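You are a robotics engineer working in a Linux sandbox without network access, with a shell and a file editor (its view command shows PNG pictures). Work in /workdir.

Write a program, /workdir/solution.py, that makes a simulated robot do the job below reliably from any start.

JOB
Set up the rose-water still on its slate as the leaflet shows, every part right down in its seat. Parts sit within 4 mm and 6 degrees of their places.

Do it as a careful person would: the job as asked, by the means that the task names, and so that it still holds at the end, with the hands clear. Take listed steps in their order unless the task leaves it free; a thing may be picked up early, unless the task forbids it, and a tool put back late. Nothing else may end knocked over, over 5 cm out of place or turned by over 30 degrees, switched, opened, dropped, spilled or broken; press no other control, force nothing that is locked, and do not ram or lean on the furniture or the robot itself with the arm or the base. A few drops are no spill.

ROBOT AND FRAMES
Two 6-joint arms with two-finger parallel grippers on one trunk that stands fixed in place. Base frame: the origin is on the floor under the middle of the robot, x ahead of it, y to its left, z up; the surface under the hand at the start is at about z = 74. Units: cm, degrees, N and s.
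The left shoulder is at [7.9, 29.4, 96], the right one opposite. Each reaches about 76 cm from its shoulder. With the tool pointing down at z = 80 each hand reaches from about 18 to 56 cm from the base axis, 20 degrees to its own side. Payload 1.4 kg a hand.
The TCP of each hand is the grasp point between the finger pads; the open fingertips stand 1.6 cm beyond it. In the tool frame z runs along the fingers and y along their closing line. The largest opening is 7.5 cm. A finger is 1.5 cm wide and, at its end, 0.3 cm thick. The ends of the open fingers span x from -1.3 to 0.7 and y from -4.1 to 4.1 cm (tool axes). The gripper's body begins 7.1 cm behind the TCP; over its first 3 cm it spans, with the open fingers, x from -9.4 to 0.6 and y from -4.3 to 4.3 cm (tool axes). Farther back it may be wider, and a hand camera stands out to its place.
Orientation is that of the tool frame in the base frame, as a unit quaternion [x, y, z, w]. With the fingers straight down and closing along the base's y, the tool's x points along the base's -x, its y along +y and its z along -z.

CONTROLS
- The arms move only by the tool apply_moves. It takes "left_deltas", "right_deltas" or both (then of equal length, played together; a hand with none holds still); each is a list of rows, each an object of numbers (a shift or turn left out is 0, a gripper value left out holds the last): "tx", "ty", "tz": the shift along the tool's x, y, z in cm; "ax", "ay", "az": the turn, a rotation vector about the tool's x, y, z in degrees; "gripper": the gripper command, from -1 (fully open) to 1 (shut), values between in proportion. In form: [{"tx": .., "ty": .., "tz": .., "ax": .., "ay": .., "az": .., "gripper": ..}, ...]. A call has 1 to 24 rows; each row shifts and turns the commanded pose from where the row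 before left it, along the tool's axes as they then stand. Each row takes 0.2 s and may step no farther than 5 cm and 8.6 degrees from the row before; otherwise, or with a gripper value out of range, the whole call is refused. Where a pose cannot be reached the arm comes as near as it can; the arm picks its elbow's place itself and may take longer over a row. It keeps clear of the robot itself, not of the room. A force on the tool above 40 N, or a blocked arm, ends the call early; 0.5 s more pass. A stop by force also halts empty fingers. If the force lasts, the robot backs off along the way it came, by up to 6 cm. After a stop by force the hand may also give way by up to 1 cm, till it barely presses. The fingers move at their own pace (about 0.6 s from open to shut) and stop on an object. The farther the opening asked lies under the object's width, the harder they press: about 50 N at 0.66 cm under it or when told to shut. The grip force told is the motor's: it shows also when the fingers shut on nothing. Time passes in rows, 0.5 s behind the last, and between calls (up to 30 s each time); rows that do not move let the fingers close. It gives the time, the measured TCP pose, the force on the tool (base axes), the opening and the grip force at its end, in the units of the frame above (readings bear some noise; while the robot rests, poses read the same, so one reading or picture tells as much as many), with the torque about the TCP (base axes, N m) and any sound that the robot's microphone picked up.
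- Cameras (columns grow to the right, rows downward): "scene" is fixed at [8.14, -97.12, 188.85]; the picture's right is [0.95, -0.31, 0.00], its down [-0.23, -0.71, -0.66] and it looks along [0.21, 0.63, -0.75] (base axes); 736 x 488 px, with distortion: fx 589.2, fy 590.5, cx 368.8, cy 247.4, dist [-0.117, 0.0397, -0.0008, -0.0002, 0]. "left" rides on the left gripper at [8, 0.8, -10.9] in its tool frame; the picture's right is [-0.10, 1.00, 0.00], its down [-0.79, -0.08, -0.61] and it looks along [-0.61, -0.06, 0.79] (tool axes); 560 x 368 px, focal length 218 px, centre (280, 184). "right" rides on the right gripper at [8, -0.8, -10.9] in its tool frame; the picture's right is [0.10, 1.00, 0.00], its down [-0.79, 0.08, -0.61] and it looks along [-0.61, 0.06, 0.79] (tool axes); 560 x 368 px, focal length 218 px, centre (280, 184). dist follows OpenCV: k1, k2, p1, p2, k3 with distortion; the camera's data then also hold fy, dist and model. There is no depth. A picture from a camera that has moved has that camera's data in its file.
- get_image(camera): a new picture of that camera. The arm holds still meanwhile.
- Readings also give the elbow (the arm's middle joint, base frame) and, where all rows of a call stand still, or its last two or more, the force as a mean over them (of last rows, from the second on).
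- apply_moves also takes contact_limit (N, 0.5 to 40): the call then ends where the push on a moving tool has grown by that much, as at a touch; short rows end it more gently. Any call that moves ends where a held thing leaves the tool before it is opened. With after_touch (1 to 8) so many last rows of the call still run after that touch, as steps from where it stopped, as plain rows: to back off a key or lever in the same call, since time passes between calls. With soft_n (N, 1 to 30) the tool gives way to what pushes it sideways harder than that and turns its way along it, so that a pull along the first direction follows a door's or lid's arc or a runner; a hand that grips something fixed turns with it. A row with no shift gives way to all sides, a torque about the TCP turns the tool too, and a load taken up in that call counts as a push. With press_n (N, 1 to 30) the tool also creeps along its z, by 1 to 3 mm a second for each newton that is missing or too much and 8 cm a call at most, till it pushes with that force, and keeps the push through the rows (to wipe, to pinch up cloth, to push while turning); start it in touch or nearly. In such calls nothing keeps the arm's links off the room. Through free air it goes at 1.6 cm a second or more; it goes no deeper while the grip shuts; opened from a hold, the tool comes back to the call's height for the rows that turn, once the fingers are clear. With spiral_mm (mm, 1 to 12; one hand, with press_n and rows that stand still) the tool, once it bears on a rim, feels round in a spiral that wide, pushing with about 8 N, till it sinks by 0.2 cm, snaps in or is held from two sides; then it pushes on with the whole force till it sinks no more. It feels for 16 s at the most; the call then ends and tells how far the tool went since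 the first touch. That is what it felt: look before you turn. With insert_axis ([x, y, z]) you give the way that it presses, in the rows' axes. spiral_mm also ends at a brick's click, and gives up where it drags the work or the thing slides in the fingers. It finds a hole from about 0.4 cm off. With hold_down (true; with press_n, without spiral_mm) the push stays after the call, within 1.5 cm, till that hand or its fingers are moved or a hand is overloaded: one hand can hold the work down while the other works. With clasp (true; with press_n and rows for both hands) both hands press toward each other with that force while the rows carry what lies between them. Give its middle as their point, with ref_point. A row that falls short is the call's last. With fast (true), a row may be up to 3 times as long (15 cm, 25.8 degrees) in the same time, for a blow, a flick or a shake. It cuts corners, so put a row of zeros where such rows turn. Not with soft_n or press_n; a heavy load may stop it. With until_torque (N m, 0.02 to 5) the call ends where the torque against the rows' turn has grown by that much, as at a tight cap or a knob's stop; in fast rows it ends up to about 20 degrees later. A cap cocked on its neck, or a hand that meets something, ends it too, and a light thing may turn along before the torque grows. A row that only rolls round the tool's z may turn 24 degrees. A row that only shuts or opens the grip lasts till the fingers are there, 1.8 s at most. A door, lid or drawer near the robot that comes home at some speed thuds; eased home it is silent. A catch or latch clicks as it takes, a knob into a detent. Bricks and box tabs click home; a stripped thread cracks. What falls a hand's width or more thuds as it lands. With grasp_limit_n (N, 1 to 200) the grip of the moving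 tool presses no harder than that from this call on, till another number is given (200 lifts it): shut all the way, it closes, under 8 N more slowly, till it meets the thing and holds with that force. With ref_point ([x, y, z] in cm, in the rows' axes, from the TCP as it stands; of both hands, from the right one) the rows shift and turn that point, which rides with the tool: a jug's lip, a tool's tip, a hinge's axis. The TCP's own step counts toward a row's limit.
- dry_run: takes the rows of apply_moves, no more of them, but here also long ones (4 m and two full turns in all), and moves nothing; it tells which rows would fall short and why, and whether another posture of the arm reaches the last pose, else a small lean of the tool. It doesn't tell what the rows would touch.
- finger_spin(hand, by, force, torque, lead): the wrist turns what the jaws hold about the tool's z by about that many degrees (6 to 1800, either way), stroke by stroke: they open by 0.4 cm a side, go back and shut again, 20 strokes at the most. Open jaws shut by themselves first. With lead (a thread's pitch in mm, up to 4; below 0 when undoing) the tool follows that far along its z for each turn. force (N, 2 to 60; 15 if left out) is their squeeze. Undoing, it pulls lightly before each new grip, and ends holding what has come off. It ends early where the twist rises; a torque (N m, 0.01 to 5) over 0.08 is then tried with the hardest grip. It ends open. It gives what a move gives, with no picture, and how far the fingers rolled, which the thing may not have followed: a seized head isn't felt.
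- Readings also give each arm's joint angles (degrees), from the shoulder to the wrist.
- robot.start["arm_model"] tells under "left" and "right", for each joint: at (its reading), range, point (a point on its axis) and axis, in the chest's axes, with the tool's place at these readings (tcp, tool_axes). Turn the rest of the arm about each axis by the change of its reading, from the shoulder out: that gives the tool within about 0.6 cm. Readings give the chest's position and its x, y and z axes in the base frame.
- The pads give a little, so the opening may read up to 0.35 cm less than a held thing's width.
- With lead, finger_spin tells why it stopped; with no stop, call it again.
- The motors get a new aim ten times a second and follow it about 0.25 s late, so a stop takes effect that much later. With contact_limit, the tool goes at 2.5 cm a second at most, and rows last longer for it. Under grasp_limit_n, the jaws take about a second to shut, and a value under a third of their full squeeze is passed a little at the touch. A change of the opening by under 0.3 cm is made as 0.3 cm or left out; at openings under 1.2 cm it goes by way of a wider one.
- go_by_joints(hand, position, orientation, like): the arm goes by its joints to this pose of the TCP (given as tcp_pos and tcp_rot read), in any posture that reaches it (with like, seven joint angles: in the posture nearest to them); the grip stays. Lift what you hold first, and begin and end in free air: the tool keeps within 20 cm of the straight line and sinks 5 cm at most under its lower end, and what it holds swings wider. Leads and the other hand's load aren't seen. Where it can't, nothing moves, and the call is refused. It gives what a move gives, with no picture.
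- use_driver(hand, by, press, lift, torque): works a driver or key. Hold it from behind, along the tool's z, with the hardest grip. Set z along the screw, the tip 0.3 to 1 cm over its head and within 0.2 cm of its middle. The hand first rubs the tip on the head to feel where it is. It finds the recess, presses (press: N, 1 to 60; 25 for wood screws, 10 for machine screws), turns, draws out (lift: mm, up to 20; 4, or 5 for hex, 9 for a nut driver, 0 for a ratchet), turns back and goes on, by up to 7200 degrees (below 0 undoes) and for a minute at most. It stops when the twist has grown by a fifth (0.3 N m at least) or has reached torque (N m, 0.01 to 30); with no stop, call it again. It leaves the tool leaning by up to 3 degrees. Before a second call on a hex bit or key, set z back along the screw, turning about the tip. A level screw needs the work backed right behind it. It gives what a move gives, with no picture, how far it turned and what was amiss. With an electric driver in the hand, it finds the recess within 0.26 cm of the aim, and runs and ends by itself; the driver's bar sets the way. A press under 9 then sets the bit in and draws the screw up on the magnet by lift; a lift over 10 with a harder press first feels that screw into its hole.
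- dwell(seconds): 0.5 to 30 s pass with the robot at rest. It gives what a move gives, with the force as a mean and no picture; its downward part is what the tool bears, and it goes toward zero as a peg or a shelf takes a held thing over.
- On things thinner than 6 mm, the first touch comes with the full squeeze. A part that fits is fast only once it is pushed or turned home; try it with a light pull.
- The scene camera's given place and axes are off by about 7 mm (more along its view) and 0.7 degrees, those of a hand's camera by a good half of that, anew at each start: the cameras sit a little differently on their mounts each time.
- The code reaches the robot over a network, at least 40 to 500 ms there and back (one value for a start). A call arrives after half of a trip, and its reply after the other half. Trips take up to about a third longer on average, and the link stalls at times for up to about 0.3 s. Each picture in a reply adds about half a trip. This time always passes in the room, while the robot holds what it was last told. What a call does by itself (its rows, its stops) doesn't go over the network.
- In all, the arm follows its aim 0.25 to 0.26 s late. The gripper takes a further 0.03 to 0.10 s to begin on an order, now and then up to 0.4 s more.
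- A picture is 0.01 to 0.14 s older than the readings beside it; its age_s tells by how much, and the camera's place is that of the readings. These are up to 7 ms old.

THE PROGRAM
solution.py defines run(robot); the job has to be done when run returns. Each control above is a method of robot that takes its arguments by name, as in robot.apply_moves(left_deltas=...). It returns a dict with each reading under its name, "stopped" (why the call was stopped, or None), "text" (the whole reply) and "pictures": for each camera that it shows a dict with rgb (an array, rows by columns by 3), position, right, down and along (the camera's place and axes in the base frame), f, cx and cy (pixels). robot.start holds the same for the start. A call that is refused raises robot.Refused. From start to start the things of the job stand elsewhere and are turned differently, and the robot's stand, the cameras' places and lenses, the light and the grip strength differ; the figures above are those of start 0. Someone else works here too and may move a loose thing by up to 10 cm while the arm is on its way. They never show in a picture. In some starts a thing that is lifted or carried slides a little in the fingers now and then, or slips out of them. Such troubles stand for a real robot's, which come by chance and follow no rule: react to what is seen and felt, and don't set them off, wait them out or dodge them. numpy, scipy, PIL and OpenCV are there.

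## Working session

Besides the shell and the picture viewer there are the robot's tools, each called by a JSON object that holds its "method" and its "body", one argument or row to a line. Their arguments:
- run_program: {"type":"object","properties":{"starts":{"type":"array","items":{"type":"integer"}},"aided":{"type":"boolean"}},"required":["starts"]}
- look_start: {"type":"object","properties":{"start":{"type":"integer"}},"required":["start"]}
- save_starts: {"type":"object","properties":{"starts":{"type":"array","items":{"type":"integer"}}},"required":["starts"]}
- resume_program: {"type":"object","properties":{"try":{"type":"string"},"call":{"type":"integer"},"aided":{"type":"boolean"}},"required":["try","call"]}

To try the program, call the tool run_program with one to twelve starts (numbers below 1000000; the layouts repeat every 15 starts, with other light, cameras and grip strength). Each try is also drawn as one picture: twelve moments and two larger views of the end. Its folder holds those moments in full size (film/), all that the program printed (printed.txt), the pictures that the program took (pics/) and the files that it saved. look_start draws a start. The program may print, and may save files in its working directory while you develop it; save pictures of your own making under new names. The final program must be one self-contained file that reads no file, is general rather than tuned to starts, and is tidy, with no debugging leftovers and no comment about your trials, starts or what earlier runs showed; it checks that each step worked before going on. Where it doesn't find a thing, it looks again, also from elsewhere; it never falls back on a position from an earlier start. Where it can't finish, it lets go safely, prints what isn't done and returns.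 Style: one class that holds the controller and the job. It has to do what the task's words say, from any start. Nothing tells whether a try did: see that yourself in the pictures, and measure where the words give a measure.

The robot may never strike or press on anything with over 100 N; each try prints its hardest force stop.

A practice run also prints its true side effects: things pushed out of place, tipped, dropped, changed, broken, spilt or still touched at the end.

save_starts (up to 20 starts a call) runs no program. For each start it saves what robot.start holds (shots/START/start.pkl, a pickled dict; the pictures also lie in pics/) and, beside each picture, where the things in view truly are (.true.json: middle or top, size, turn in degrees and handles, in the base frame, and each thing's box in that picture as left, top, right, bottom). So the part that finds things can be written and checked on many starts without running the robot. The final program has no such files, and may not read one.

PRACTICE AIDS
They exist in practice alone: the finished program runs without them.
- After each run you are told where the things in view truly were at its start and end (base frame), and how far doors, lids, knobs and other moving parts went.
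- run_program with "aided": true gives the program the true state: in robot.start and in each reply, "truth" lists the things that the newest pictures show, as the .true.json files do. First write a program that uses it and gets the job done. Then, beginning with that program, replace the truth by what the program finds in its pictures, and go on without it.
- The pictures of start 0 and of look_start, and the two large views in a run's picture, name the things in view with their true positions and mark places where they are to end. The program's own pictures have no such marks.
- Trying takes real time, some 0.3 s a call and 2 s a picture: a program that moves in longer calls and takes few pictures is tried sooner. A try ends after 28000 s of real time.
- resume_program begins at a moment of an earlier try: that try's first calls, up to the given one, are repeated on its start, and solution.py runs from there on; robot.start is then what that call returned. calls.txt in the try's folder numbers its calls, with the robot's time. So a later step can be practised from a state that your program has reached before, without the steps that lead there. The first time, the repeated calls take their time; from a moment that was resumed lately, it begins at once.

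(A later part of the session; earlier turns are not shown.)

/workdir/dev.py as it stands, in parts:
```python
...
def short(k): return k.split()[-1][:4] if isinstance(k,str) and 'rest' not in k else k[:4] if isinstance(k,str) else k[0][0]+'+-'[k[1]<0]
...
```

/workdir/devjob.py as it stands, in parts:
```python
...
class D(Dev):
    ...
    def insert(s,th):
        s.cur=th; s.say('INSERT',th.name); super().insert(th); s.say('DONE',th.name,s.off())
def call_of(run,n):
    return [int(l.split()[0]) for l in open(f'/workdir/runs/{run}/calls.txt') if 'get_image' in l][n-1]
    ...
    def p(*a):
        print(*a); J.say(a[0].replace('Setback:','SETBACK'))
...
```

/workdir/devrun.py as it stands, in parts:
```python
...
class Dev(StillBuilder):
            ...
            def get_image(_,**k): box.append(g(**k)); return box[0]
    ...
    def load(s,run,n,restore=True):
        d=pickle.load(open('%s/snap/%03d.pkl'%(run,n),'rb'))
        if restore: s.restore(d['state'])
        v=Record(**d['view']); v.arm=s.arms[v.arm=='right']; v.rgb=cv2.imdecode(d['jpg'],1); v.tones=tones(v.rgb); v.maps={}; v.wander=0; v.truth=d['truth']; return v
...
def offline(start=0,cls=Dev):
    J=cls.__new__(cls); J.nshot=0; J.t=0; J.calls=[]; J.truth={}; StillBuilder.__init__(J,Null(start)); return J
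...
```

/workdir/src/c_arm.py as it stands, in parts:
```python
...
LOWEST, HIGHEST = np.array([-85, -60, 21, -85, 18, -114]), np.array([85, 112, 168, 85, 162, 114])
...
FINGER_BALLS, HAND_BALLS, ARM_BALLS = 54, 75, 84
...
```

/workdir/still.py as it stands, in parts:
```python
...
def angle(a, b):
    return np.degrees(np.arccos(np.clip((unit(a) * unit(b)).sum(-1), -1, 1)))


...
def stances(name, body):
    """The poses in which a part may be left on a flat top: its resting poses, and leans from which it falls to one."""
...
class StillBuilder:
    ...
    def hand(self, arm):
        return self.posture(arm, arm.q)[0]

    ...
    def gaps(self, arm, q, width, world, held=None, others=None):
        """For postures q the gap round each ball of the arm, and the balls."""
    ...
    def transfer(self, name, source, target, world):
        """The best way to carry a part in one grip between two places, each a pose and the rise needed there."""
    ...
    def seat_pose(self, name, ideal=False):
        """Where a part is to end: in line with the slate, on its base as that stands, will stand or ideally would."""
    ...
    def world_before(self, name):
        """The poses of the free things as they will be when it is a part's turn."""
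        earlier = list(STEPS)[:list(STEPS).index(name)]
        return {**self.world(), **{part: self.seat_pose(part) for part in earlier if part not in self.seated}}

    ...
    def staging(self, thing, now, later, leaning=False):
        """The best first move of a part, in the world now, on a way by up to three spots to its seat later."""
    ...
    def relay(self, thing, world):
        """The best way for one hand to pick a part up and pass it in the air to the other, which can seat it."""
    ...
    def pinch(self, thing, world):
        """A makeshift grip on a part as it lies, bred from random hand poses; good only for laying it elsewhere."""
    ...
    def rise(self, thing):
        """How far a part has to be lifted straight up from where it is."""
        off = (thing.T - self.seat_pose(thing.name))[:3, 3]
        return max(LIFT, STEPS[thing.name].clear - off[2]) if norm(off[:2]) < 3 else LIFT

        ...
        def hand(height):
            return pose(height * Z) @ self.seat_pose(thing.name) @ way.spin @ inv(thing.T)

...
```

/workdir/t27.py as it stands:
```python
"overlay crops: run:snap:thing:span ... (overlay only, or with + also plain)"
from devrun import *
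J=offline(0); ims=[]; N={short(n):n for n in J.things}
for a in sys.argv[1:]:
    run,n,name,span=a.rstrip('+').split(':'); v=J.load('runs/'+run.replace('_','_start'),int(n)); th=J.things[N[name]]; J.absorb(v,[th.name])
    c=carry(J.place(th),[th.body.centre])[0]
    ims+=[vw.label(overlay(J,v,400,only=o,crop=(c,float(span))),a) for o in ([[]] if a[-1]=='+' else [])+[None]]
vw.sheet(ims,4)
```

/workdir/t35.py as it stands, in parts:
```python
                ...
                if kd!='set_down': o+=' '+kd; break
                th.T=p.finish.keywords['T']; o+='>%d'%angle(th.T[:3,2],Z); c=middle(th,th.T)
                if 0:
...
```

```bash
cd /workdir && sed -n '/DONE cooling coil/,$p' runs/038_start56/log.txt | cut -c1-190 | head -70; cat src/i_plan.py
```

```text
DONE cooling coil off [-0.05  0.04  0.16] tilt 0.6
PICK petal column left cost 4.5 pitch 68 insert t=800
 look 154 l 0.64/117  true c[79.1, 40.3, 76.9] foot 74.0 tilt 0
  glide err [0.12 0.07 0.09] 0.6 
 look 155 l 0.61/130  true c[79.1, 40.3, 76.9] foot 74.0 tilt 0
  glide err [0.06 0.04 0.03] 0.2 
 look 156 l 0.59/139  true c[79.1, 40.3, 76.9] foot 74.0 tilt 0
  glide err [-0.3  -0.04 -1.35] 1.7 
 look 157 l 0.58/140  true c[78.6, 40.3, 79.3] foot 76.3 tilt 2
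 width 5.86 gap 5.94
INSERT petal column
SETBACK the left arm was stopped: stopped in row 4 (left hand): the held thing left the tool; the commanded pose is now the measured one.
RECOVER width 0.0
LOSE petal column [77.77 40.3  86.4 ] [78.6, 40.3, 79.3]
 look 158 l  
SEARCH ['colu'] colu[86.5 46.3 77. ] t90 0.48/0.39 colu[83.4 44.7 77.7] t60 0.30/0.20 colu[55.  17.2 93.3] t21 0.26/0.17 colu[86.1 43.2 77.7] t60 0.15/0.10
SEARCH ['colu'] colu[86.5 46.3 77. ] t90 0.48/0.39 colu[83.4 44.7 77.7] t60 0.30/0.20 colu[54.9 17.4 93.4] t22 0.25/0.16 colu[86.1 43.2 77.7] t60 0.15/0.10
 look 159 l  
 look 160 l  
 look 161 l  
SEARCH ['colu'] colu[86.7 46.6 77. ] t90 0.54/0.47 colu[83.5 44.4 77.6] t60 0.36/0.25 colu[54.9 17.5 93.6] t0 0.32/0.23 colu[77.6 40.5 77.3] t4 0.19/0.10
FOUND petal column [86.65 46.61 77.01] 90 0.47 true [86.5, 46.2, 77.0] 91
SETBACK no grip suits the petal column as it seems to lie.
LOSE petal column [88.94 48.39 77.06] [86.5, 46.2, 77.0]
SEARCH ['colu'] colu[54.8 17.6 93.8] t0 0.06/-0.03 colu[86.7 46.6 77.6] t68 0.05/-0.04
 look 162 l  
 look 163 l  
 look 164 l  
 look 165 l  
 look 166 l  
 look 167 l  
 look 168 l  
 look 169 r  
 look 170 r  
 look 171 r  
 look 172 r  
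 look 173 r  
 look 174 r  
 look 175 r  
SEARCH ['colu'] colu[86.8 46.6 76.9] t90 0.56/0.49 colu[83.4 45.1 77.7] t60 0.35/0.27 colu[52.2  6.6 98.1] t31 0.21/0.17 colu[75.3 31.8 82.1] t90 0.18/0.13
SEARCH ['colu'] colu[87.  46.7 76.8] t91 0.55/0.46 colu[83.4 45.1 77.7] t60 0.35/0.27 colu[54.8 17.6 93.8] t5 0.31/0.22 colu[53.1  4.8 97.4] t40 0.21/0.16
FOUND petal column [86.97 46.68 76.84] 91 0.46 true [86.5, 46.2, 77.0] 91
SETBACK no grip suits the petal column as it seems to lie.
LOSE petal column [89.29 48.42 76.91] [86.5, 46.2, 77.0]
SEARCH ['colu'] colu[54.8 17.6 93.8] t0 0.06/-0.03 colu[87.  46.7 77.5] t68 0.05/-0.04
 look 176 l  
 look 177 l  
 look 178 l  
 look 179 l  
 look 180 l  
 look 181 l  
 look 182 l  
 look 183 r  
 look 184 r  
 look 185 r  
 look 186 r  
 look 187 r  
 look 188 r  
 look 189 r  
SEARCH ['colu'] colu[87.  46.7 76.8] t91 0.56/0.47 colu[83.4 45.1 77.7] t60 0.34/0.26 colu[54.8 17.6 93.8] t2 0.31/0.22 colu[53.7  4.6 98.1] t30 0.22/0.19
SEARCH ['colu'] colu[87.  46.7 76.9] t91 0.56/0.47 colu[83.4 45.1 77.7] t60 0.34/0.26 colu[54.8 17.6 93.8] t2 0.31/0.22 colu[53.1  4.6 98.1] t26 0.24/0.19
FOUND petal column [86.97 46.66 76.86] 91 0.47 true [86.5, 46.2, 77.0] 91
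GIVEUP Traceback (most recent call last):
  File "/workdir/devjob.py", line 30, in move
    try: super().move(th,early)
         ~~~~~~~~~~~~^^^^^^^^^^
  File "/workdir/still.py", line 2240, in move
    raise Setback(f'the {thing.name} could not be {"found" if thing.T is None else "seated"}')
still.Setback: the petal column could not be seated

    # ----------------------------------------------------------------------------------------------- planning

    def balls(self, arm, q, width, held=None):
        """The balls of an arm in the base frame, for one posture or many; those of a held thing come last."""
        T, joints, _ = self.posture(arm, q)
        sets = [hand_balls(arm.side, width)]
        if held is not None:
            points = held.body.cloud[spread(held.body.cloud, 1.1)]
            sets.append(np.c_[carry(held.T, points), np.tile([0.15, 0.6], (len(points), 1))])
        sets = [np.concatenate([carry(T, b[:, :3]), np.broadcast_to(b[:, 3:], q.shape[:-1] + (len(b), 2))], -1)
                for b in sets]
        return np.concatenate([sets[0], link_balls(joints)] + sets[1:], -2)

    def world(self, *without):
        """The poses of the things that stand free, but for those named."""
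        return {name: t.T for name, t in self.things.items() if not (t.T is None or t.holder or name in without)}

    def free_space(self, points, world, others=None, table=TABLE):
        """How far points are from the table, the robot's beam, the things of a world and some other balls."""
        flat = points.reshape(-1, 3)
        d = np.where(flat[:, 0] > 25, flat[:, 2] - table, box_distance(flat, [25, -99, 0], [200, 99, table]))
        d = np.minimum(d, box_distance(flat, [-30, -45, 0], [15, 45, 91]))
        low, high = flat.min(0, initial=999), flat.max(0, initial=-999)
        for name, T in world.items():
            body = self.things[name].body
            if box_distance(carry(T, [body.centre])[0], low, high) < body.radius + 9:
                local = carry(inv(T), flat)
                bound = box_distance(local, body.low, body.high)
                near = bound < np.minimum(d, 8)
                bound[near] = body.distance(local[near])
                d = np.minimum(d, bound)
        if others is not None:
            near = box_distance(flat, others[:, :3].min(0), others[:, :3].max(0)) < 20
            d[near] = np.minimum(d[near], ball_distance(flat[near], others))
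        return d.reshape(points.shape[:-1])

    def gaps(self, arm, q, width, world, held=None, others=None):
        """For postures q the gap round each ball of the arm, and the balls."""
        balls = self.balls(arm, q, width, held)
        gaps = self.free_space(balls[..., :3], world, None if others is None else others + ARMS_APART) - balls[..., 3]
        for link in (ARM_BALLS - 3, ARM_BALLS - 2, ARM_BALLS - 1):
            own = norm(balls[..., :3] - balls[..., link, None, :3], axis=-1) - balls[..., 3] - 4
            own[..., HAND_BALLS:ARM_BALLS] = np.inf
            gaps = np.minimum(gaps, own)
        return gaps, balls

    def headroom(self):
        """The height up to which a missing thing may reach."""
        return TABLE + max([min(2 * thing.body.radius + 1, 12) for thing in self.missing()], default=0)

    def other_balls(self, arm):
        other = self.other(arm)
        balls = self.balls(other, other.q, other.width, other.held)
        return balls[np.r_[0:FINGER_BALLS:5, FINGER_BALLS:ARM_BALLS, ARM_BALLS:len(balls):4]]

    def tightness(self, arm, T, width, world, clash=np.inf):
        """The cost of the hand at the poses T with these openings; more than a brush of its fingers is a clash."""
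        q = self.joints_for(arm, T)
        cost = np.where(np.isfinite(strain(q)), 0.0, np.inf)
        for w in np.unique(width):
            some = np.isfinite(cost) & (width == w)
            if some.any():
                gaps, balls = self.gaps(arm, q[some], w, world)
                worst = (gaps / balls[..., 4]).min(-1)
                fits = (gaps > np.where(np.arange(ARM_BALLS) < FINGER_BALLS, -0.2, 0.2 * balls[..., 4])).all(-1)
                toll = 5 * np.maximum(1 - worst, 0) ** 2 + np.maximum(1 - worst / 3, 0) + 15 * (worst < 0.2)
                cost[some] = toll + np.where(fits, 0, clash)
        return cost

    def reach_costs(self, arm, grips, T, rise, wanted=True):
        """The cost of each grip on a part at T for the arm's joints alone, there and so much higher."""
        hands = T @ grips.T
        cost = np.full(hands.shape[:2], np.inf)
        up, half = hands[..., 2, :], opening(grips.gap) / 2
        corners = ((8.6, 0, -11.7, 1.6), (0, 4, -8.5, 1.6), (0.6, half, 1.55, 0), (0, half, 1.55, 0),
                   (0.7, half + 2.5, -6, 0))
        lowest = np.min([up @ [x, 0, z, 1] - abs(up[..., 1]) * y - room for x, y, z, room in corners], axis=0)
        some = wanted & np.isfinite(grips.cost) & (up[..., 2] < 0.3) & (lowest > TABLE)
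        some &= (hands[..., :2, 2] * (hands[..., :2, 3] - arm.root[:2])).sum(-1) > -28
        cost[some] = sum(strain(self.joints_for(arm, pose(h * Z) @ hands[some])) for h in (0, rise)) / 2
        return cost + ((angle(hands[..., :3, 2], -Z) - 38) / 45) ** 2 + grips.cost / 2

    def grip_costs(self, arm, grips, T, rise, world, wanted=True):
        """The full cost of each grip on a part at T, and the way by which the open hand comes and goes."""
        name, cost = grips.name, self.reach_costs(arm, grips, T, rise, wanted)
        ways = np.zeros(cost.shape + (3,))
        width = np.broadcast_to(opening(grips.gap), cost.shape)
        hands, without, within = T @ grips.T, {k: v for k, v in world.items() if k != name}, {**world, name: T}
        shut = np.broadcast_to(grips.gap, cost.shape)
        for lift, gap, things, share in ((0, width, within, 1), (0, shut, without, 0.5),
                                         (rise / 2, shut, without, 0.3), (rise, shut, without, 0.3)):
            some = np.isfinite(cost)
            cost[some] += share * self.tightness(arm, pose(lift * Z) @ hands[some], gap[some], things)
        some = np.isfinite(cost)
        options = np.array([unit(up * Z - back * hands[some][:, :3, 2]) for up, back in ((0, 1), (1, 1.001), (1, 0))])
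        tight = np.array([np.max([self.tightness(arm, pose(far * way) @ hands[some], width[some], within) * share
                                  for far, share in ((1, 1), (2.5, 1), (APPROACH, 2))], axis=0) for way in options])
        cost[some] += tight.min(0) / 2
        ways[some] = options[tight.argmin(0), np.arange(some.sum())]
        return cost, ways

    def fold(self, name, cost):
        """The least of the costs of grips that are alike by the part's symmetry."""
        return cost.reshape(STEPS[name].turns or SPINS, -1, cost.shape[1]).min(0)

    def transfer(self, name, source, target, world):
        """The best way to carry a part in one grip between two places, each a pose and the rise needed there."""
        best, grips, copies = None, self.things[name].grips, STEPS[name].turns or SPINS
        for arm in self.arms:
            usable = np.isfinite(sum(self.fold(name, self.reach_costs(arm, grips, *end)) for end in (source, target)))
            ends = []
            for end in (source, target):
                ends.append(self.grip_costs(arm, grips, *end, world, np.tile(usable, (copies, 1))))
                usable = usable & np.isfinite(self.fold(name, ends[-1][0]))
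            total = sum(self.fold(name, cost) for cost, _ in ends)
            if total.min() < (best.cost if best else np.inf):
                first, kind = np.unravel_index(total.argmin(), total.shape)
                cost, ways = ends[0]
                take = min(range(first, SPINS, len(total)), key=lambda i: cost[i, kind])
                best = Record(arm=arm, cost=total.min(), grip=grips.T[take, kind], gap=grips.gap[kind],
                              rough=grips.rough[kind], way=ways[take, kind], rise=source[1], finish=self.insert)
        return best

    def delivery(self, thing, T, rise):
        """How a thing, as it sits in the hand, is best turned at the pose T, and the open hand's way out; or None."""
        spins = ALL_ROUND[::SPINS // (STEPS[thing.name].turns or SPINS)]
        grips = Record(name=thing.name, T=spins @ inv(thing.T), gap=np.array([thing.holder.gap]), cost=0)
        cost, ways = self.grip_costs(thing.holder, grips, T, rise, self.world())
        return Record(spin=spins[cost.argmin(), 0], exit=ways[cost.argmin(), 0]) if np.isfinite(cost.min()) else None

    def seat_pose(self, name, ideal=False):
        """Where a part is to end: in line with the slate, on its base as that stands, will stand or ideally would."""
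        def under(base):
            known = base == SLATE or base in self.seated and not ideal
            return self.things[base].T if known else self.seat_pose(base, ideal)

        R = self.things[SLATE].T[:3, :3]
        if name == PIPE:
            a, b = carry(under(HELMET), [6.8 * Z])[0], carry(under(COIL), [11.8 * Z])[0]
            x = unit(b - a + 5 * R[:, 2])
            y = unit(np.cross(R[:, 2], x))
            return pose((a + b) / 2 - 3.7 * R[:, 2], np.c_[x, y, np.cross(x, y)])
        base, seat, mouth = under(STEPS[name].base), STEPS[name].seat, STEPS[name].mouths[-1]
        return pose(carry(base, [seat[:3, 3] + mouth * Z])[0] - mouth * R[:, 2], R)

    def world_before(self, name):
        """The poses of the free things as they will be when it is a part's turn."""
        earlier = list(STEPS)[:list(STEPS).index(name)]
        return {**self.world(), **{part: self.seat_pose(part) for part in earlier if part not in self.seated}}

    def spots(self, thing, leaning, *worlds):
        """Poses for leaving a part at roomy places on the table, each with a cost; it may be left leaning, to fall."""
        cells = CELLS[(self.inland > thing.body.radius + 4) & (CELLS[:, 0] < 64) & (CELLS[:, :2] % 2 == 0).all(1)]
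        room = np.min([self.free_space(cells + h * Z, {k: T for k, T in world.items() if k != thing.name}, table=0)
                       for h in (1, 6, 11) for world in worlds], axis=0) - thing.body.radius
        costs = np.maximum(6 - room, 0) / 2 + norm(cells - self.place(thing)[:3, 3], axis=1) / 60
        order = [i for i in np.argsort(costs) if room[i] > 1.5]
        order = [order[k] for k in sorted(spread(cells[order], 8))[:24]]
        return [Record(T=pose(cells[i]) @ spin(23 * k + a) @ s.T, cost=2.5 + costs[i] + s.cost, rest=s.rest,
                       steady=s.steady)
                for s in stances(thing.name, thing.body) if s.steady or leaning for k, i in enumerate(order)
                for a in range(0, 360, 60 if s.T[2, 2] < 0.99 or STEPS[thing.name].turns else 360)]

    def staging(self, thing, now, later, leaning=False):
        """The best first move of a part, in the world now, on a way by up to three spots to its seat later."""
        def costs(T, rise, *worlds):
            each = [sum(self.grip_costs(arm, thing.grips, T, rise, world)[0] for world in worlds) / len(worlds)
                    if worlds else self.reach_costs(arm, thing.grips, T, rise) + 1 for arm in self.arms]
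            row = np.ravel([self.fold(thing.name, cost) for cost in each])
            return np.flatnonzero(np.isfinite(row)), row[np.isfinite(row)], len(row)

        def joined(holding):
            """For each spot the least sum of a grip's cost there and its given cost."""
            return np.array([(holding[grips] + cost).min(initial=np.inf) for grips, cost, _ in rows])

        def merged(rows, extras):
            """For each grip the least of its costs in some rows, each with an extra."""
            holding = np.full(rows[0][2], np.inf)
            for (grips, cost, _), extra in zip(rows, extras):
                holding[grips] = np.minimum(holding[grips], cost + extra)
            return holding

        source, spots = (thing.T, self.rise(thing)), self.spots(thing, leaning, now, later)
        first = merged([costs(*source, now)], [0])
        last = merged([costs(self.seat_pose(thing.name), STEPS[thing.name].clear, later)], [0])
        if not spots or np.isinf(first.min() + last.min()):
            return None
        rows, checked = [costs(spot.T, LIFT) for spot in spots], set()
        tolls, steady, rest = map(np.array, zip(*[(spot.cost, spot.steady, spot.rest) for spot in spots]))
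        while len(checked) < 60:
            holding = last
            for _ in range(3):
                onward = np.where(steady, joined(holding), np.inf)
                fallen = [onward[rest == k].min(initial=np.inf) + 4 for k in range(rest.max() + 1)]
                onward = np.where(steady, onward, np.take(fallen, rest)) + tolls
                holding = np.minimum(last, merged(rows, onward))
            totals = joined(first) + onward
            if len(checked) > 12 and min(totals[list(checked)]) < totals.min() + 3:
                totals[[i not in checked for i in range(len(spots))]] = np.inf
            best = totals.argmin()
            if np.isinf(totals[best]):
                return None
            if best in checked:
                plan = self.transfer(thing.name, source, (spots[best].T, LIFT), now)
                plan.total, plan.finish = totals[best], partial(self.set_down, T=spots[best].T)
                return plan
            rows[best] = costs(spots[best].T, LIFT, *([now] if later is now else [now, later]))
            checked.add(best)
        return None

    def relay(self, thing, world):
        """The best way for one hand to pick a part up and pass it in the air to the other, which can seat it."""
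        ends = (thing.T, self.rise(thing)), (self.seat_pose(thing.name), STEPS[thing.name].clear)
        grips, turns = thing.grips, Rotation.from_quat(self.rng.normal(size=(4000, 4))).as_matrix()
        places = pose(self.rng.uniform([33, -10, 92], [44, 10, 104], (len(turns), 3)), turns) @ pose(-thing.body.centre)
        plans = []
        for giver in self.arms:
            sides = []
            for arm, end in zip((giver, self.other(giver)), ends):
                cost, ways = self.grip_costs(arm, grips, *end, world)
                some = np.unravel_index(np.argsort(cost + 6 * self.rng.random(cost.shape), axis=None)[:50], cost.shape)
                hand = hand_balls(arm.side, 4)[FINGER_BALLS % 4::4]
                sides.append(Record(arm=arm, grip=grips.T[some], gap=grips.gap[some[1]], way=ways[some],
                                    cost=cost[some] + 2 * strain(self.joints_for(arm, places[:, None] @ grips.T[some])),
                                    hand=carry(grips.T[some], hand[:, :3]), size=hand[:, 3]))
            a, b = sides
            apart = (norm(a.hand[:, None, :, None] - b.hand[:, None], axis=-1) - a.size[:, None] - b.size).min((2, 3))
            total = a.cost[..., None] + b.cost[:, None] + np.where(apart > 6, 20 / apart, np.inf)
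            least = total.min((1, 2))
            for n in np.argsort(least)[:min(np.isfinite(least).sum(), 60)]:
                i, j = np.unravel_index(total[n].argmin(), apart.shape)
                take, seat = (Record(arm=s.arm, grip=s.grip[k], gap=s.gap[k], way=s.way[k], rough=False,
                                     cost=least[n], target=places[n]) for s, k in ((a, i), (b, j)))
                if self.can_meet(take, seat, {name: T for name, T in world.items() if name != thing.name}):
                    take.rise, take.finish = ends[0][1], partial(self.pass_on, plan=seat)
                    seat.way = -(seat.target @ seat.grip)[:3, 2]
                    plans.append(take)
                    break
        return min(plans, key=lambda plan: plan.cost, default=None)

    def can_meet(self, one, other, world):
        """Whether each of two hands has room to come to its grip, and to go, while the other is at its own."""
        for stays, moves in ((one, other), (other, one)):
            others = self.balls(stays.arm, self.joints_for(stays.arm, stays.target @ stays.grip), opening(stays.gap))
            arm, way = moves.arm, pose(-np.linspace(0, APPROACH + 1, 4)[:, None] * Z)
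            q = self.joints_for(arm, moves.target @ moves.grip @ way)
            if np.isinf(strain(q).sum()) or self.gaps(arm, q, opening(moves.gap), world, others=others)[0].min() < 1.5:
                return False
        return True

    def touches(self, arm, points):
        """Some random hand poses within reach that have the fingertips at one of the points."""
        heading = np.degrees(np.arctan2(*(points[0] - arm.root)[1::-1]))
        R = tool_turn(*self.rng.uniform([heading - 50, 0, -90], [heading + 50, 75, 90], (6000, 3)).T)
        T = pose(self.rng.choice(points, len(R)), R) @ pose(-1.2 * Z)
        return T[np.isfinite(strain(self.joints_for(arm, T)))][:200]

    def pinch(self, thing, world):
        """A makeshift grip on a part as it lies, bred from random hand poses; good only for laying it elsewhere."""
        points, plans = carry(thing.T, surface(thing.body, self.rng)), []
        for arm in self.arms:
            T = self.touches(arm, points)
            cost, gap, slope = np.full((3, len(T)), np.inf)
            for size in np.linspace(1, 0.1, 180 * bool(len(T))):
                trial = T @ twist(size * self.rng.normal(size=(len(T), 6)) * np.repeat([0.5, 0.1], 3))
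                span, centre, slip = pad_contacts(carry(inv(trial), points))
                trial = trial @ pose(centre[:, None] * Y)
                risk = slip / 2 + strain(self.joints_for(arm, trial))
                risk += self.tightness(arm, trial, opening(span.round()), world, 9)
                better = risk < cost
                T[better], gap[better], slope[better], cost[better] = (v[better] for v in (trial, span, slip, risk))
                order = np.argsort(cost)[np.arange(len(T)) % (len(T) - len(T) // 60)]
                T, gap, slope, cost = T[order], gap[order], slope[order], cost[order]
            safe = slope < 52
            if safe.any():
                grips = Record(name=thing.name, T=inv(thing.T) @ T[None, safe], gap=gap[safe], cost=slope[safe])
                cost, ways = (values[0] for values in self.grip_costs(arm, grips, thing.T, self.rise(thing), world))
                plans += [Record(arm=arm, cost=cost[i], grip=grips.T[0, i], gap=grips.gap[i], way=ways[i], rough=True,
                                 rise=self.rise(thing), finish=self.put_aside) for i in np.flatnonzero(cost < np.inf)]
        return min(plans, key=lambda plan: plan.cost, default=None)

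    def clearing(self, thing, rest, most):
        """The best short shove of an empty rest after which a pinch of a part beside it costs so much at most."""
        world, others, plans = self.world(), self.world(rest.name, thing.name), []
        for way in (X, -X, Y, -Y):
            moved, along = {**world, rest.name: rest.T @ pose(SHOVE * way)}, rest.T[:3, :3] @ way
            if min(self.clearance(rest, T, others, 0) for T in (rest.T, moved[rest.name])) < 0.8:
                continue
            pinch = self.clearance(rest, moved[rest.name], {thing.name: thing.T}, 0) > -0.3 and self.pinch(thing, moved)
            face = carry(rest.T, grid([-2, 0, 2], [1.7, 2.4]) @ [np.cross(Z, way), Z] - way * (rest.body.high + 1))
            for arm in self.arms if pinch and pinch.cost < most else ():
                T = np.vstack([self.touches(arm, face) @ pose(3.9 * side * Y) for side in (1, -1) * 20])
                cost, balls = strain(self.joints_for(arm, T)), hand_balls(arm.side, 7.5)
                for shift in np.vstack([np.outer([0, 0.5, 1], SHOVE * along), np.outer([0.5, 1], APPROACH * Z)]):
                    things = {**world, rest.name: pose(shift * [1, 1, 0]) @ rest.T}
                    cost += self.tightness(arm, pose(shift) @ T, np.full(len(T), 7.5), things)
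                    T, cost = T[cost < 15], cost[cost < 15]
                    room = self.free_space(carry(pose(shift) @ T, balls[:, :3]), others, table=0) - balls[:, 3]
                    cost += 12 * np.maximum(2.4 - room.min(1), 0) ** 2
                plans += [Record(arm=arm, cost=pinch.cost + c, T=hand, way=along) for c, hand in zip(cost, T) if c < 18]
        return min(plans, key=lambda plan: plan.cost, default=None)

    def rise(self, thing):
        """How far a part has to be lifted straight up from where it is."""
        off = (thing.T - self.seat_pose(thing.name))[:3, 3]
        return max(LIFT, STEPS[thing.name].clear - off[2]) if norm(off[:2]) < 3 else LIFT

    def route(self, arm, goal):
        """Postures, one for each row, that take the arm to the goal clear of everything; None if there are none."""
        world, others = self.world(), self.other_balls(arm)
        nodes = [arm.q, goal]
        for T in self.posture(arm, np.array(nodes))[0]:
            inward = unit((arm.root - T[:3, 3]) * [1, 1, 0])
            shifts = grid([0, 4, 9, 16, 26], [0, 7, 15, 25])[1:] @ [Z, inward]
            nodes += list(self.joints_for(arm, pose(np.vstack([shifts, -7 * T[:3, 2], -14 * T[:3, 2]])) @ T))
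            nodes += list(self.joints_for(arm, np.array([
                pose(arm.root + turn(Z, a) @ [r, 0, z], tool_turn(a, angle(T[:3, 2], -Z)))
                for a in (-35, 0, 35) for r, z in ((27, 2), (36, 16))])))
        nodes = np.array([q for i, q in enumerate(nodes) if i < 2 or np.isfinite(strain(q))])
        gaps, balls = self.gaps(arm, nodes, arm.width, world, arm.held, others)
        room = gaps.min(1)
        keep = (room > 1) | (np.arange(len(nodes)) < 2)
        nodes, marks = nodes[keep], balls[keep][:, [0, HAND_BALLS - 3, HAND_BALLS], :3]
        lengths = norm(marks[:, None] - marks, axis=-1).max(-1) + 0.1 * abs(nodes[:, None] - nodes).max(-1)
        costs, tried = lengths * 1.4 + 3, {}
        for attempt in range(150):
            if attempt == 45:
                costs *= [[1 if (i, j) in tried else 4 for j in range(len(nodes))] for i in range(len(nodes))]
            before = dijkstra(np.where(np.isfinite(costs), costs, 0), indices=0, return_predecessors=True)[1]
            chain = [1]
            while chain[0] > 0:
                chain.insert(0, before[chain[0]])
            if chain[0] < 0:
                return None
            legs = list(zip(chain, chain[1:]))
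            if all(leg in tried for leg in legs):
                return self.pace(arm, *map(np.concatenate, zip(*[tried[leg] for leg in legs])))
            for i, j in set(legs) - set(tried):
                t = np.linspace(0, 1, int(lengths[i, j] / 1.2) + 3)
                path = nodes[i] + t[:, None] * (nodes[j] - nodes[i])
                gaps, balls = self.gaps(arm, path, arm.width, world, arm.held, others)
                gap, least = gaps.min(1), np.ones(len(t))
                for end, away in ((0, t), (1, 1 - t)):
                    if end in (i, j):
                        least = np.minimum(least, room[end] - 0.15 + 0.06 * away * lengths[i, j])
                low = (balls[..., 2] - balls[..., 3]).min(1)
                toll = 1 + 12 * np.maximum(1 - gap / 4, 0) ** 2 + 0.6 * (low < TABLE + 14) + 8 * (low < self.headroom())
                costs[i, j] = lengths[i, j] * toll.mean() + 3 if (gap >= least).all() else np.inf
                tried[i, j] = path, gap
        return None

    def wriggle(self, arm):
        """Postures, found by a random tree of short runs, by which an arm works its way out of a tight place."""
        def room(q):
            return self.gaps(arm, q, arm.width, self.world(), arm.held, self.other_balls(arm))[0].min(-1)

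        paths, step = [arm.q[None]], np.array([0.8, 1, 1.4, 2.2, 2.2, 3])
        least = min(room(arm.q) - 0.05, 0.7)
        for _ in range(150):
            ends = np.array([path[-1] for path in paths]) / step
            crowd = cKDTree(ends).query_ball_point(ends, 5, return_length=True) ** -2.0
            parents = [paths[i] for i in self.rng.choice(len(paths), 40, p=crowd / crowd.sum())]
            runs = np.array([path[-1] + np.outer(range(1, 6), self.rng.uniform(-step, step)) for path in parents])
            for path, run, gaps in zip(parents, runs, np.where(np.isfinite(strain(runs)), room(runs), -1)):
                free = np.cumprod(gaps > least).sum()
                if free:
                    paths.append(np.vstack([path, run[:free]]))
                    if gaps[free - 1] > 4:
                        return paths[-1]
        return paths[0]

    def pace(self, arm, path, gap):
        """Spaces postures along a path for rows: slow where room is short and toward both ends."""
        T = forward(arm, path)[0]
        shift = norm(np.diff(T[:, :3, 3], axis=0), axis=1)
        swing = np.degrees(Rotation.from_matrix((inv(T[:-1]) @ T[1:])[:, :3, :3]).magnitude())
        run = np.cumsum(np.maximum(shift, swing * 0.55))
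        speed = np.clip(np.minimum(0.8 * gap[1:], 0.9 + 0.35 * np.minimum(run, run[-1] - run)), 0.8, 3.2)
        rows = np.r_[0, np.cumsum(np.diff(run, prepend=0) / speed + 1e-6)]
        at = np.linspace(0, rows[-1], int(rows[-1]) + 2)[1:]
        return np.array([np.interp(at, rows, q) for q in path.T]).T

    def viewpoints(self, arm, target, elevations, distances, others, across=None):
        """Postures from which the camera has a free look at a point, best first; best across the given direction."""
        world = self.world()
        heading, elevation, far, aside = grid(np.arange(-120, 121, 12), elevations, distances, [-25, 0, 25]).T
        R = tool_turn(heading + aside, 90 - elevation - 15)
        rays = tool_turn(heading, 90 - elevation)[..., 2]
        eyes = target - far[:, None] * rays
        q = self.joints_for(arm, pose(eyes - R @ arm.mount[:3, 3], R))
        cost = strain(q) + far / 12 + abs(aside) / 100 + abs(elevation - elevations[0]) / 40
        if across is not None:
            cost += 3 * (unit(rays[:, :2]) @ unit(across[:2])) ** 2
        some = np.argsort(cost)[:min(np.isfinite(cost).sum(), 260)]
        q, cost = q[some], cost[some]
        if not len(q):
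            return q
        gaps, balls = self.gaps(arm, q, 0.5, world, others=others)
        room = np.where(balls[..., 2] > self.headroom(), gaps, 0).min(1)
        line = target + np.linspace(0.14, 1, 14)[:, None] * (eyes[some, None] - target)
        beside = {name: T for name, T in world.items() if norm(T[:2, 3] - target[:2]) > 2}
        sight = self.free_space(line, beside, others).min(1)
        cost += np.where(room > 2.5, np.maximum(5 - room, 0) / 2, np.inf) + 1.2 * np.maximum(2 - sight, 0)
        return q[np.argsort(cost)[:np.isfinite(cost).sum()]]
```

```bash
cd /workdir && sed -n '/look 154 /,/look 159/p' runs/038_start55/log.txt | cut -c1-150; python3 t27.py 038_55:155:siev:14+ 038_55:157:siev:14+ 038_55:158:siev:14+ 038_55:150:siev:14+; cat > t65.py <<'E'
"plans at a snapshot"
from devjob import *
run,n,name=sys.argv[1].split(':'); run=run.replace('_','_start')
J=offline(int(run.split('start')[1])%15); J.load('runs/'+run,int(n)); th={short(k):t for k,t in J.things.items()}[name]
world=J.world_before(th.name)
print([ (s.rest,s.steady,round(angle(s.T[:3,2],Z)),s.cost) for s in stances(th.name,th.body)])
def show(tag,f):
    t=time.time(); p=f(); k=p and getattr(p.finish,'keywords',{})
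    print(tag,'%.0fs'%(time.time()-t),p and (p.arm.name,'cost %.1f total %.1f gap %.1f pitch %d'%(p.cost,getattr(p,'total',0),p.gap,angle((th.T@p.grip)[:3,2],-Z)),'T' in k and (k['T'][:3,3],round(angle(k['T'][:3,2],Z)))),flush=True)
show('direct',lambda:J.transfer(th.name,(th.T,J.rise(th)),(J.seat_pose(th.name),STEPS[th.name].clear),world))
show('staged',lambda:J.staging(th,world,world))
show('lean',lambda:J.staging(th,world,world,True))
show('relay',lambda:J.relay(th,world))
show('pinch',lambda:J.pinch(th,world))
E
python3 t65.py 038_55:148:siev; python3 t65.py 038_55:169:siev
```

```text
 look 154 l 0.56/71  true c[47.3, 21.6, 75.3] foot 71.6 tilt 129
PICK petal sieve left cost 13.8 pitch 44 insert t=973
 look 155 l 0.72/60  true c[47.3, 21.6, 75.3] foot 71.6 tilt 129
  glide err [-0.13 -0.01 -0.2 ] 0.3 
 look 156 l 0.68/72  true c[47.3, 21.6, 75.3] foot 71.6 tilt 129
  glide err [-0.03 -0.87  1.67] 1.2 
 look 157 l 0.67/71  true c[47.3, 21.6, 75.3] foot 71.6 tilt 129
  glide err [-0.01 -0.87  1.66] 1.1 
 look 158 l 0.66/71  true c[47.3, 21.6, 75.3] foot 71.6 tilt 129
  glide err [ 0.01 -0.85  1.65] 1.1 
  WITHDRAW width 0.0 gap 1.2
  glide err [ 0.42  0.48 -1.57] 1.1 
SETBACK the fingers missed the petal sieve.
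LOSE petal sieve [46.56 22.81 76.19] [47.3, 21.6, 75.3]
 look 159 l  
[(0, True, 0, 0), (0, False, 30, 1.0), (0, False, 55, 1.8333333333333333), (2, True, 129, 1.5), (2, False, 99, 1.0), (2, False, 159, 1.0)]
direct 0s ('left', 'cost 64.7 total 0.0 gap 1.2 pitch 39', False)
staged 18s ('left', 'cost 5.5 total 22.9 gap 5.2 pitch 30', (array([46.49, 22.97, 76.17]), 129))
lean 29s ('left', 'cost 6.9 total 15.8 gap 1.2 pitch 49', (array([45.91, 31.31, 75.3 ]), 30))
relay 4s None
pinch 14s ('left', 'cost 1.2 total 0.0 gap 5.4 pitch 11', False)
[(0, True, 0, 0), (0, False, 30, 1.0), (0, False, 55, 1.8333333333333333), (2, True, 129, 1.5), (2, False, 99, 1.0), (2, False, 159, 1.0)]
direct 0s ('left', 'cost 66.7 total 0.0 gap 1.2 pitch 39', False)
staged 19s ('left', 'cost 4.9 total 22.9 gap 5.2 pitch 29', (array([38.98, 12.48, 76.17]), 129))
lean 30s ('left', 'cost 7.8 total 16.7 gap 1.2 pitch 49', (array([38.35, 35.4 , 75.3 ]), 30))
relay 4s None
pinch 14s ('left', 'cost 0.6 total 0.0 gap 5.3 pitch 12', False)
```

View /workdir/v/a.png

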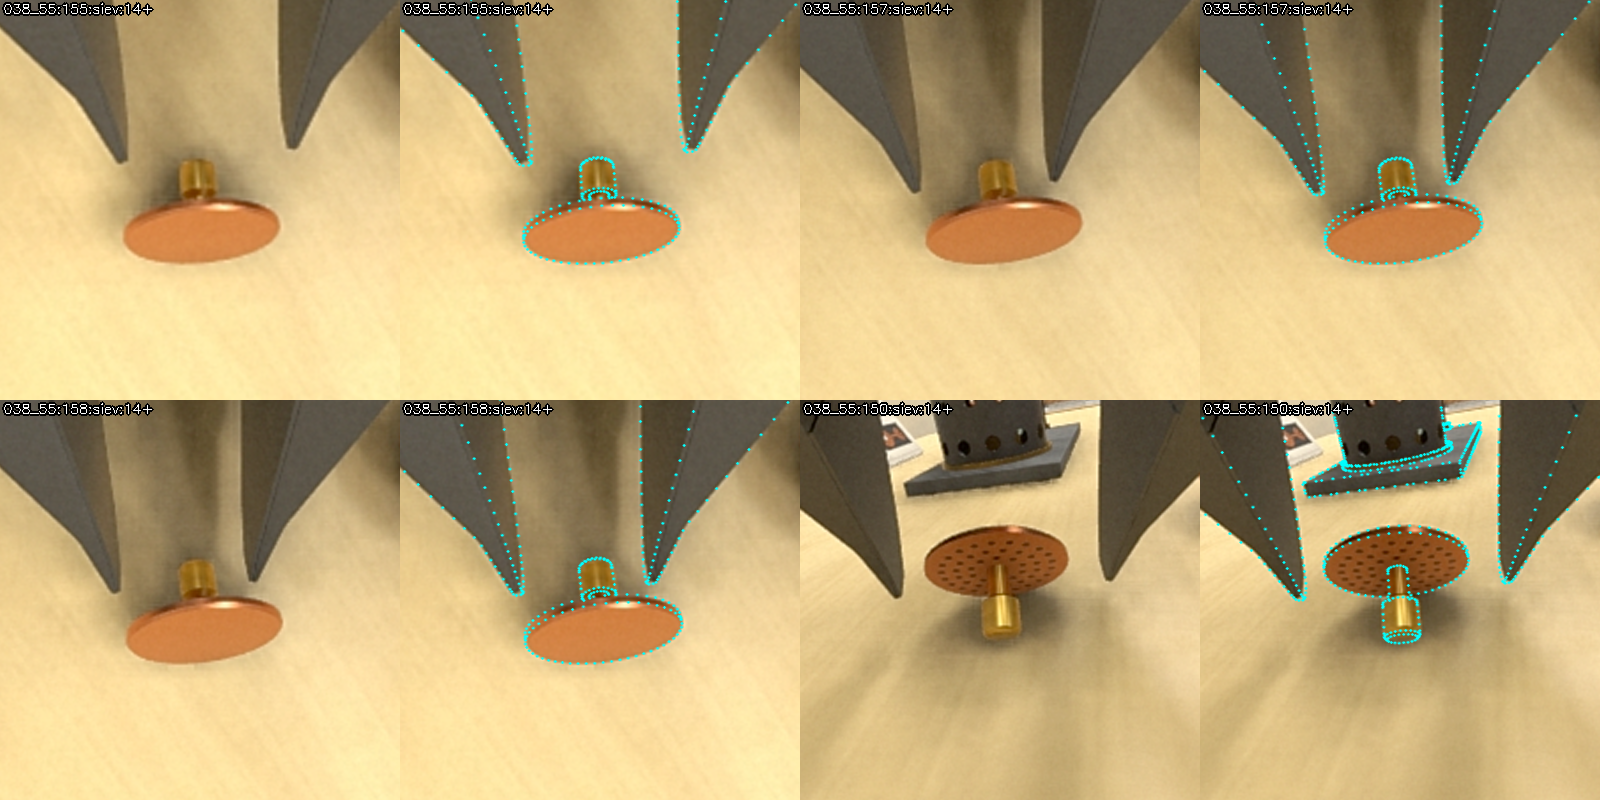

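```bash
cd /workdir && cat src/c_arm.py; cat > t66.py <<'E'
from devjob import *
J=offline(10)
for n in (155,156,157,158):
    v=J.load('runs/038_start55',n); a=J.arms[0]; g,b=J.gaps(a,a.q,a.width,J.world()); k=np.argsort(g)[:4]
    print(n,a.q,a.aim,'\n  ',k,g[k],b[k,:3].round(1).tolist(),J.hand(a)[:3].round(2).tolist())
print(LOWEST,HIGHEST,FINGER_BALLS,HAND_BALLS)
E
python3 t66.py; n=$(python3 -c "
from devjob import *
print(call_of('038_start55',157))"); sed -n "$((n-3)),$((n+3))p" runs/038_start55/calls.txt | cut -c1-600
```

```text
# --------------------------------------------------------------------------------------------------- the arms

UPPER_ARM, FOREARM, FOREARM_BEND, WRIST = 26.4, 25.224, 13.76, 7.4
HAND = np.array([4.41, 0, 16.63])
DOWN = np.diag([-1.0, 1, -1])
LOWEST, HIGHEST = np.array([-85, -60, 21, -85, 18, -114]), np.array([85, 112, 168, 85, 162, 114])
STIFFNESS = np.radians([80, 80, 80, 10, 10, 10])
FINGER_BALLS, HAND_BALLS, ARM_BALLS = 54, 75, 84
ARMS_APART = np.array([0, 0, 0, 4.5, 0])  # the robot won't bring its arms closer together than this
DRAG, DRAG_SPREAD = np.array([[0.25, 0.9, 0.5, 0.5, 0.3, 0.35], [0.08, 0.2, 0.3, 0.3, 0.1, 0.1]])


def forward(arm, q):
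    """The tool's pose at joint angles q, and a point on each joint's axis and its direction."""
    q = np.moveaxis(np.asarray(q, float), -1, 0)
    plane = turn(Z, -arm.side * q[0])
    lower = plane @ turn(Y, q[1] + q[2] + q[3] - 180)
    R = lower @ turn(X, arm.side * (q[4] - 90)) @ turn(Z, arm.side * q[5]) @ DOWN
    shoulder = arm.root + 2 * plane[..., 0]
    elbow = shoulder + UPPER_ARM * (plane @ turn(Y, q[1]))[..., 2]
    wrist = elbow + FOREARM * (plane @ turn(Y, q[1] + q[2] - FOREARM_BEND))[..., 2]
    hand = wrist - WRIST * lower[..., 2]
    points = [arm.root + 0 * hand, shoulder, elbow, wrist, hand, hand]
    axes = [-arm.side * plane[..., 2], *[plane[..., 1]] * 3, arm.side * lower[..., 0], -arm.side * R[..., 2]]
    return pose(hand + R @ HAND, R), np.stack(points, -2), np.stack(axes, -2)


def backward(arm, T):
    """The joint angles for tool poses; nan where they are out of reach."""
    R = T[..., :3, :3]
    hand = T[..., :3, 3] - R @ HAND - arm.root
    heading = np.degrees(np.arctan2(hand[..., 1], hand[..., 0]))
    M = turn(Z, -heading) @ R @ DOWN
    pitch = np.arctan2(M[..., 0, 2], M[..., 2, 2]) + np.pi
    out = np.hypot(hand[..., 0], hand[..., 1]) - 2 - WRIST * np.sin(pitch)
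    up = hand[..., 2] - WRIST * np.cos(pitch)
    cos = (out ** 2 + up ** 2 - UPPER_ARM ** 2 - FOREARM ** 2) / (2 * UPPER_ARM * FOREARM)
    bend = np.arccos(np.where(abs(cos) <= 1, cos, np.nan))
    lean = np.degrees(np.arctan2(out, up) - np.arctan2(FOREARM * np.sin(bend), UPPER_ARM + FOREARM * cos))
    elbow = np.degrees(bend) + FOREARM_BEND
    return np.stack([-arm.side * heading, lean, elbow, np.degrees(pitch) - lean - elbow,
                     90 - arm.side * np.degrees(np.arcsin(np.clip(M[..., 1, 2], -1, 1))),
                     arm.side * np.degrees(np.arctan2(M[..., 1, 0], M[..., 1, 1]))], -1)


def burden(arm, q):
    """Roughly the torque of the arm's own weight on each joint, in N m."""
    T, points, axes = forward(arm, q)
    masses = [(points[..., j:j + 2, :].mean(-2), kg, j) for j, kg in ((1, 1.4), (2, 0.9), (3, 0.45))]
    masses.append((points[..., 4, :] + 6 * T[..., :3, 2], 1.0, 4))
    return sum((axes * np.cross(at[..., None, :] - points, -0.0981 * kg * Z)).sum(-1) * (np.arange(6) <= last)
               for at, kg, last in masses)


def tool_turn(heading, pitch, roll=0.0):
    """The tool leaning by pitch from straight down toward a heading, with its camera below."""
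    return turn(Z, heading) @ turn(Y, -np.asarray(pitch)) @ DOWN @ turn(Z, roll)


def strain(q):
    """How awkward postures are; inf at the joints' ends."""
    spare = np.minimum(q - LOWEST, HIGHEST - q)
    cost = (np.maximum(1 - spare / 14, 0) ** 2).sum(-1) + ((q[..., 4] - 90) / 90) ** 2 + (q[..., 5] / 150) ** 2
    cost += 2 * np.maximum(1 - (q[..., 2] - LOWEST[2]) / 28, 0) ** 2
    return np.where((spare > 0).all(-1), cost, np.inf)


def hand_balls(side, width):
    """Balls that fill a hand, in the tool's frame: x, y, z, radius and the gap each should keep."""
    balls = []
    for z in (1.47, 0.8, 0.1, -0.7, -1.5, -2.4, -3.5, -4.8, -6.2):
        r, front, back, gap = (np.interp(-z, [-1.6, 1.5, 6.3], v) for v in
                               ([.13, .38, 1.3], [.62, .7, .7], [-.2, -2.9, -7.1], [.3, .5, 1]))
        balls += [(x, s * (width / 2 + r), z, r, gap) for x in np.linspace(back + r, front - r, 3) for s in (1, -1)]
    balls += [(x, y, -8.5, 1.7, 1.2) for x in (-1, -3.3, -5.6, -7.9) for y in (-3.2, 0, 3.2)]
    balls += [(x, 0.1 * side * x, -13 + 0.15 * x, 0.8, 1.2) for x in (0, 1.5, 3, 4.5, 6, 7.5)]
    return np.array(balls + [(8.6, 0.85 * side, -11.7, 1.45, 1), (-4.4, 0, -12.5, 3.4, 1.5), (-4.4, 0, -16.6, 4.3, 2)])


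def link_balls(joints):
    """Balls along the forearm and the upper arm, given the points on the joints' axes."""
    shares = np.array([(0, 0, 1 - t, t) for t in np.linspace(1, 0, 6)] + [(0, t, 1 - t, 0) for t in (.25, .5, .75)])
    centres = shares @ joints[..., :4, :]
    return np.concatenate([centres, np.broadcast_to([4.4, 2], centres.shape[:-1] + (2,))], -1)


155 [ 37.39  50.23  93.44  44.9  130.92 -76.48] [ 37.86  50.96  93.7   44.27 131.31 -76.45] 
   [74  2  4  0] [1.95 2.53 2.53 2.56] [[37.6, 5.4, 89.3], [46.8, 18.5, 79.5], [46.9, 18.7, 79.8], [46.7, 18.3, 79.3]] [[0.34, 0.89, 0.31, 44.28], [0.63, -0.46, 0.63, 18.55], [0.7, -0.01, -0.71, 80.51]]
156 [ 35.33  54.69  94.93  36.68 132.39 -79.62] [ 35.24  55.41  94.93  36.27 133.06 -79.64] 
   [ 4  5 10 11] [0.95 0.95 1.07 1.11] [[47.6, 20.0, 76.4], [43.6, 22.1, 76.4], [47.4, 19.5, 76.8], [43.4, 21.7, 76.9]] [[0.34, 0.88, 0.32, 44.98], [0.62, -0.47, 0.63, 19.83], [0.71, -0.01, -0.7, 77.1]]
157 [ 35.09  55.01  94.82  35.36 133.17 -81.43] [ 33.93  57.97  94.72  32.3  133.72 -81.62] 
   [ 5 11  4 48] [0.87 0.92 1.   1.1 ] [[44.2, 22.0, 76.4], [43.9, 21.6, 76.8], [48.1, 19.9, 76.4], [44.3, 10.7, 77.2]] [[0.34, 0.87, 0.34, 45.47], [0.61, -0.48, 0.63, 19.7], [0.72, -0.01, -0.7, 77.05]]
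158 [ 35.03  55.1   94.8   35.2  133.16 -81.44] [ 33.31  59.16  95.07  31.05 133.14 -80.82] 
   [ 5 11  4 48] [0.9  0.92 1.02 1.1 ] [[44.2, 22.0, 76.4], [43.9, 21.6, 76.8], [48.1, 19.9, 76.3], [44.3, 10.7, 77.2]] [[0.34, 0.88, 0.34, 45.45], [0.61, -0.48, 0.63, 19.7], [0.72, -0.01, -0.7, 77.03]]
[ -85  -60   21  -85   18 -114] [ 85 112 168  85 162 114] 54 75
416 1009.9 s apply_moves
417 1010.3 s get_image
418 1012.5 s apply_moves
419 1012.9 s get_image
420 1015.3 s apply_moves
421 1015.6 s get_image
422 1018.1 s apply_moves
```

```bash
cd /workdir && cat > solution.py <<'E'
import sys; sys.path.insert(0,'/workdir')
from devjob import *
def run(robot):
    print(robot.start['text']); print(robot.dwell(seconds=1)['text']); robot.get_image(camera='scene'); robot.get_image(camera='right')
E
```

```text
(no output)
```

{"method": "resume_program", "body": {
  "try": "038_start55",
  "call": 420,
  "aided": true
}}

```text
start 55: the program ran to its end; ended at 1018 s after 3 calls; force stops 0; side effects: none; picture: runs/039_start55/film.png
truly, at the start (base frame, cm): spirit burner middle [46.8, 19.2, 75.6], turned 5.0 degrees; wick holder middle [66.3, -25.1, 77.9], turned -92.0 degrees; black stove ring middle [59.2, 21.0, 78.0], turned -90.0 degrees; copper boiler middle [42.4, 34.9, 78.4], turned -78.0 degrees; petal sieve middle [69.0, 6.6, 75.4], turned -19.0 degrees; petal column middle [72.3, 30.3, 76.9], turned -21.0 degrees; copper helmet middle [35.4, 22.3, 77.4], turned -93.0 degrees; receiving bottle middle [32.3, -31.1, 77.3], turned 138.0 degrees; steel drip cone middle [54.0, -46.1, 75.9], turned -88.0 degrees; black tripod middle [40.2, -46.2, 79.9], turned 55.0 degrees; cooler pot middle [46.8, -28.4, 77.8], turned 149.0 degrees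; cooling coil middle [69.9, -48.8, 79.9], turned -60.0 degrees; vapour pipe middle [34.7, -7.6, 79.7], turned -98.0 degrees; dial thermometer middle [69.0, -6.2, 75.5], turned -31.0 degrees; stepped rest middle [34.7, -7.6, 77.4], turned -98.0 degrees; slate base middle [54.8, -5.0, 75.3], turned -90.0 degrees
truly, at the end (base frame, cm): spirit burner middle [54.8, 2.5, 77.4], turned -43.0 degrees; wick holder middle [54.8, 2.6, 79.4], turned -78.0 degrees; black stove ring middle [54.9, 2.5, 79.8], turned -105.0 degrees; copper boiler middle [54.9, 2.4, 87.2], turned -91.0 degrees; petal sieve middle [47.3, 21.6, 75.3], turned 4.0 degrees; petal column middle [72.3, 30.3, 76.9], turned -21.0 degrees; copper helmet middle [35.4, 22.3, 77.4], turned -93.0 degrees; receiving bottle middle [54.8, -13.5, 79.1], turned 129.0 degrees; steel drip cone middle [54.9, -13.5, 82.5], turned -19.0 degrees; black tripod middle [54.8, -13.5, 81.7], turned 150.0 degrees; cooler pot middle [54.8, -13.4, 90.8], turned -170.0 degrees; cooling coil middle [69.9, -48.8, 79.9], turned -60.0 degrees; vapour pipe middle [34.7, -7.6, 79.7], turned -98.0 degrees; dial thermometer middle [38.8, -60.2, 75.0], turned -123.0 degrees; slate base middle [54.8, -5.0, 75.3], turned -90.0 degrees; stepped rest middle [34.7, -7.6, 77.4], turned -98.0 degrees
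time_s: 1015.3
left_tcp_pos: [46.14, 19.4, 76.43]
left_tcp_rot: [0.798, 0.476, 0.321, -0.183]
left_ft_force: [-8.0, -0.4, 14.8]
left_wrist_torque: [-1.62, 0.44, -0.89]
left_grip_width: 4.14
left_gripper_force: 0.0
left_joint angles: [35.3, 55.2, 0.0, 94.8, 35.4, 133.1, -81.0]
left_elbow: [25.29, 16.29, 111.09]
right_tcp_pos: [30.24, -41.75, 101.22]
right_tcp_rot: [0.224, 0.963, -0.045, 0.143]
right_ft_force: [0.5, -0.2, -0.5]
right_wrist_torque: [0.0, -0.03, 0.05]
right_grip_width: 0.41
right_gripper_force: 0.1
right_joint angles: [-25.0, -6.5, 0.0, 102.9, 66.4, 91.7, 1.0]
right_elbow: [5.1, -29.6, 122.2]
left joints allow a turn about the tool's z of: [30.0, -210.0]
chest position: [-0.04, -0.0, 96.01]
chest axes: [[1.0, 0.0, 0.0004], [0.0, 1.0, 0.0001], [-0.0004, -0.0001, 1.0]]
time_s: 1017.1
left_tcp_pos: [46.14, 19.4, 76.43]
left_tcp_rot: [0.798, 0.476, 0.321, -0.183]
left_ft_force: [-8.5, -1.0, 15.4]
left_mean force: [-8.61, -1.29, 15.15]
left_wrist_torque: [-1.67, 0.44, -0.88]
left_grip_width: 4.14
left_gripper_force: 0.0
left_joint angles: [35.3, 55.2, 0.0, 94.8, 35.4, 133.1, -81.0]
left_elbow: [25.29, 16.29, 111.09]
right_tcp_pos: [30.24, -41.75, 101.22]
right_tcp_rot: [0.224, 0.963, -0.045, 0.143]
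right_ft_force: [0.5, -0.1, 0.6]
right_mean force: [0.25, -0.11, -0.11]
right_wrist_torque: [0.01, 0.01, 0.03]
right_grip_width: 0.41
right_gripper_force: 0.1
right_joint angles: [-25.0, -6.5, 0.0, 102.9, 66.4, 91.7, 1.0]
right_elbow: [5.1, -29.6, 122.2]
chest position: [-0.04, -0.0, 96.01]
chest axes: [[1.0, 0.0, 0.0004], [0.0, 1.0, 0.0001], [-0.0004, -0.0001, 1.0]]
```

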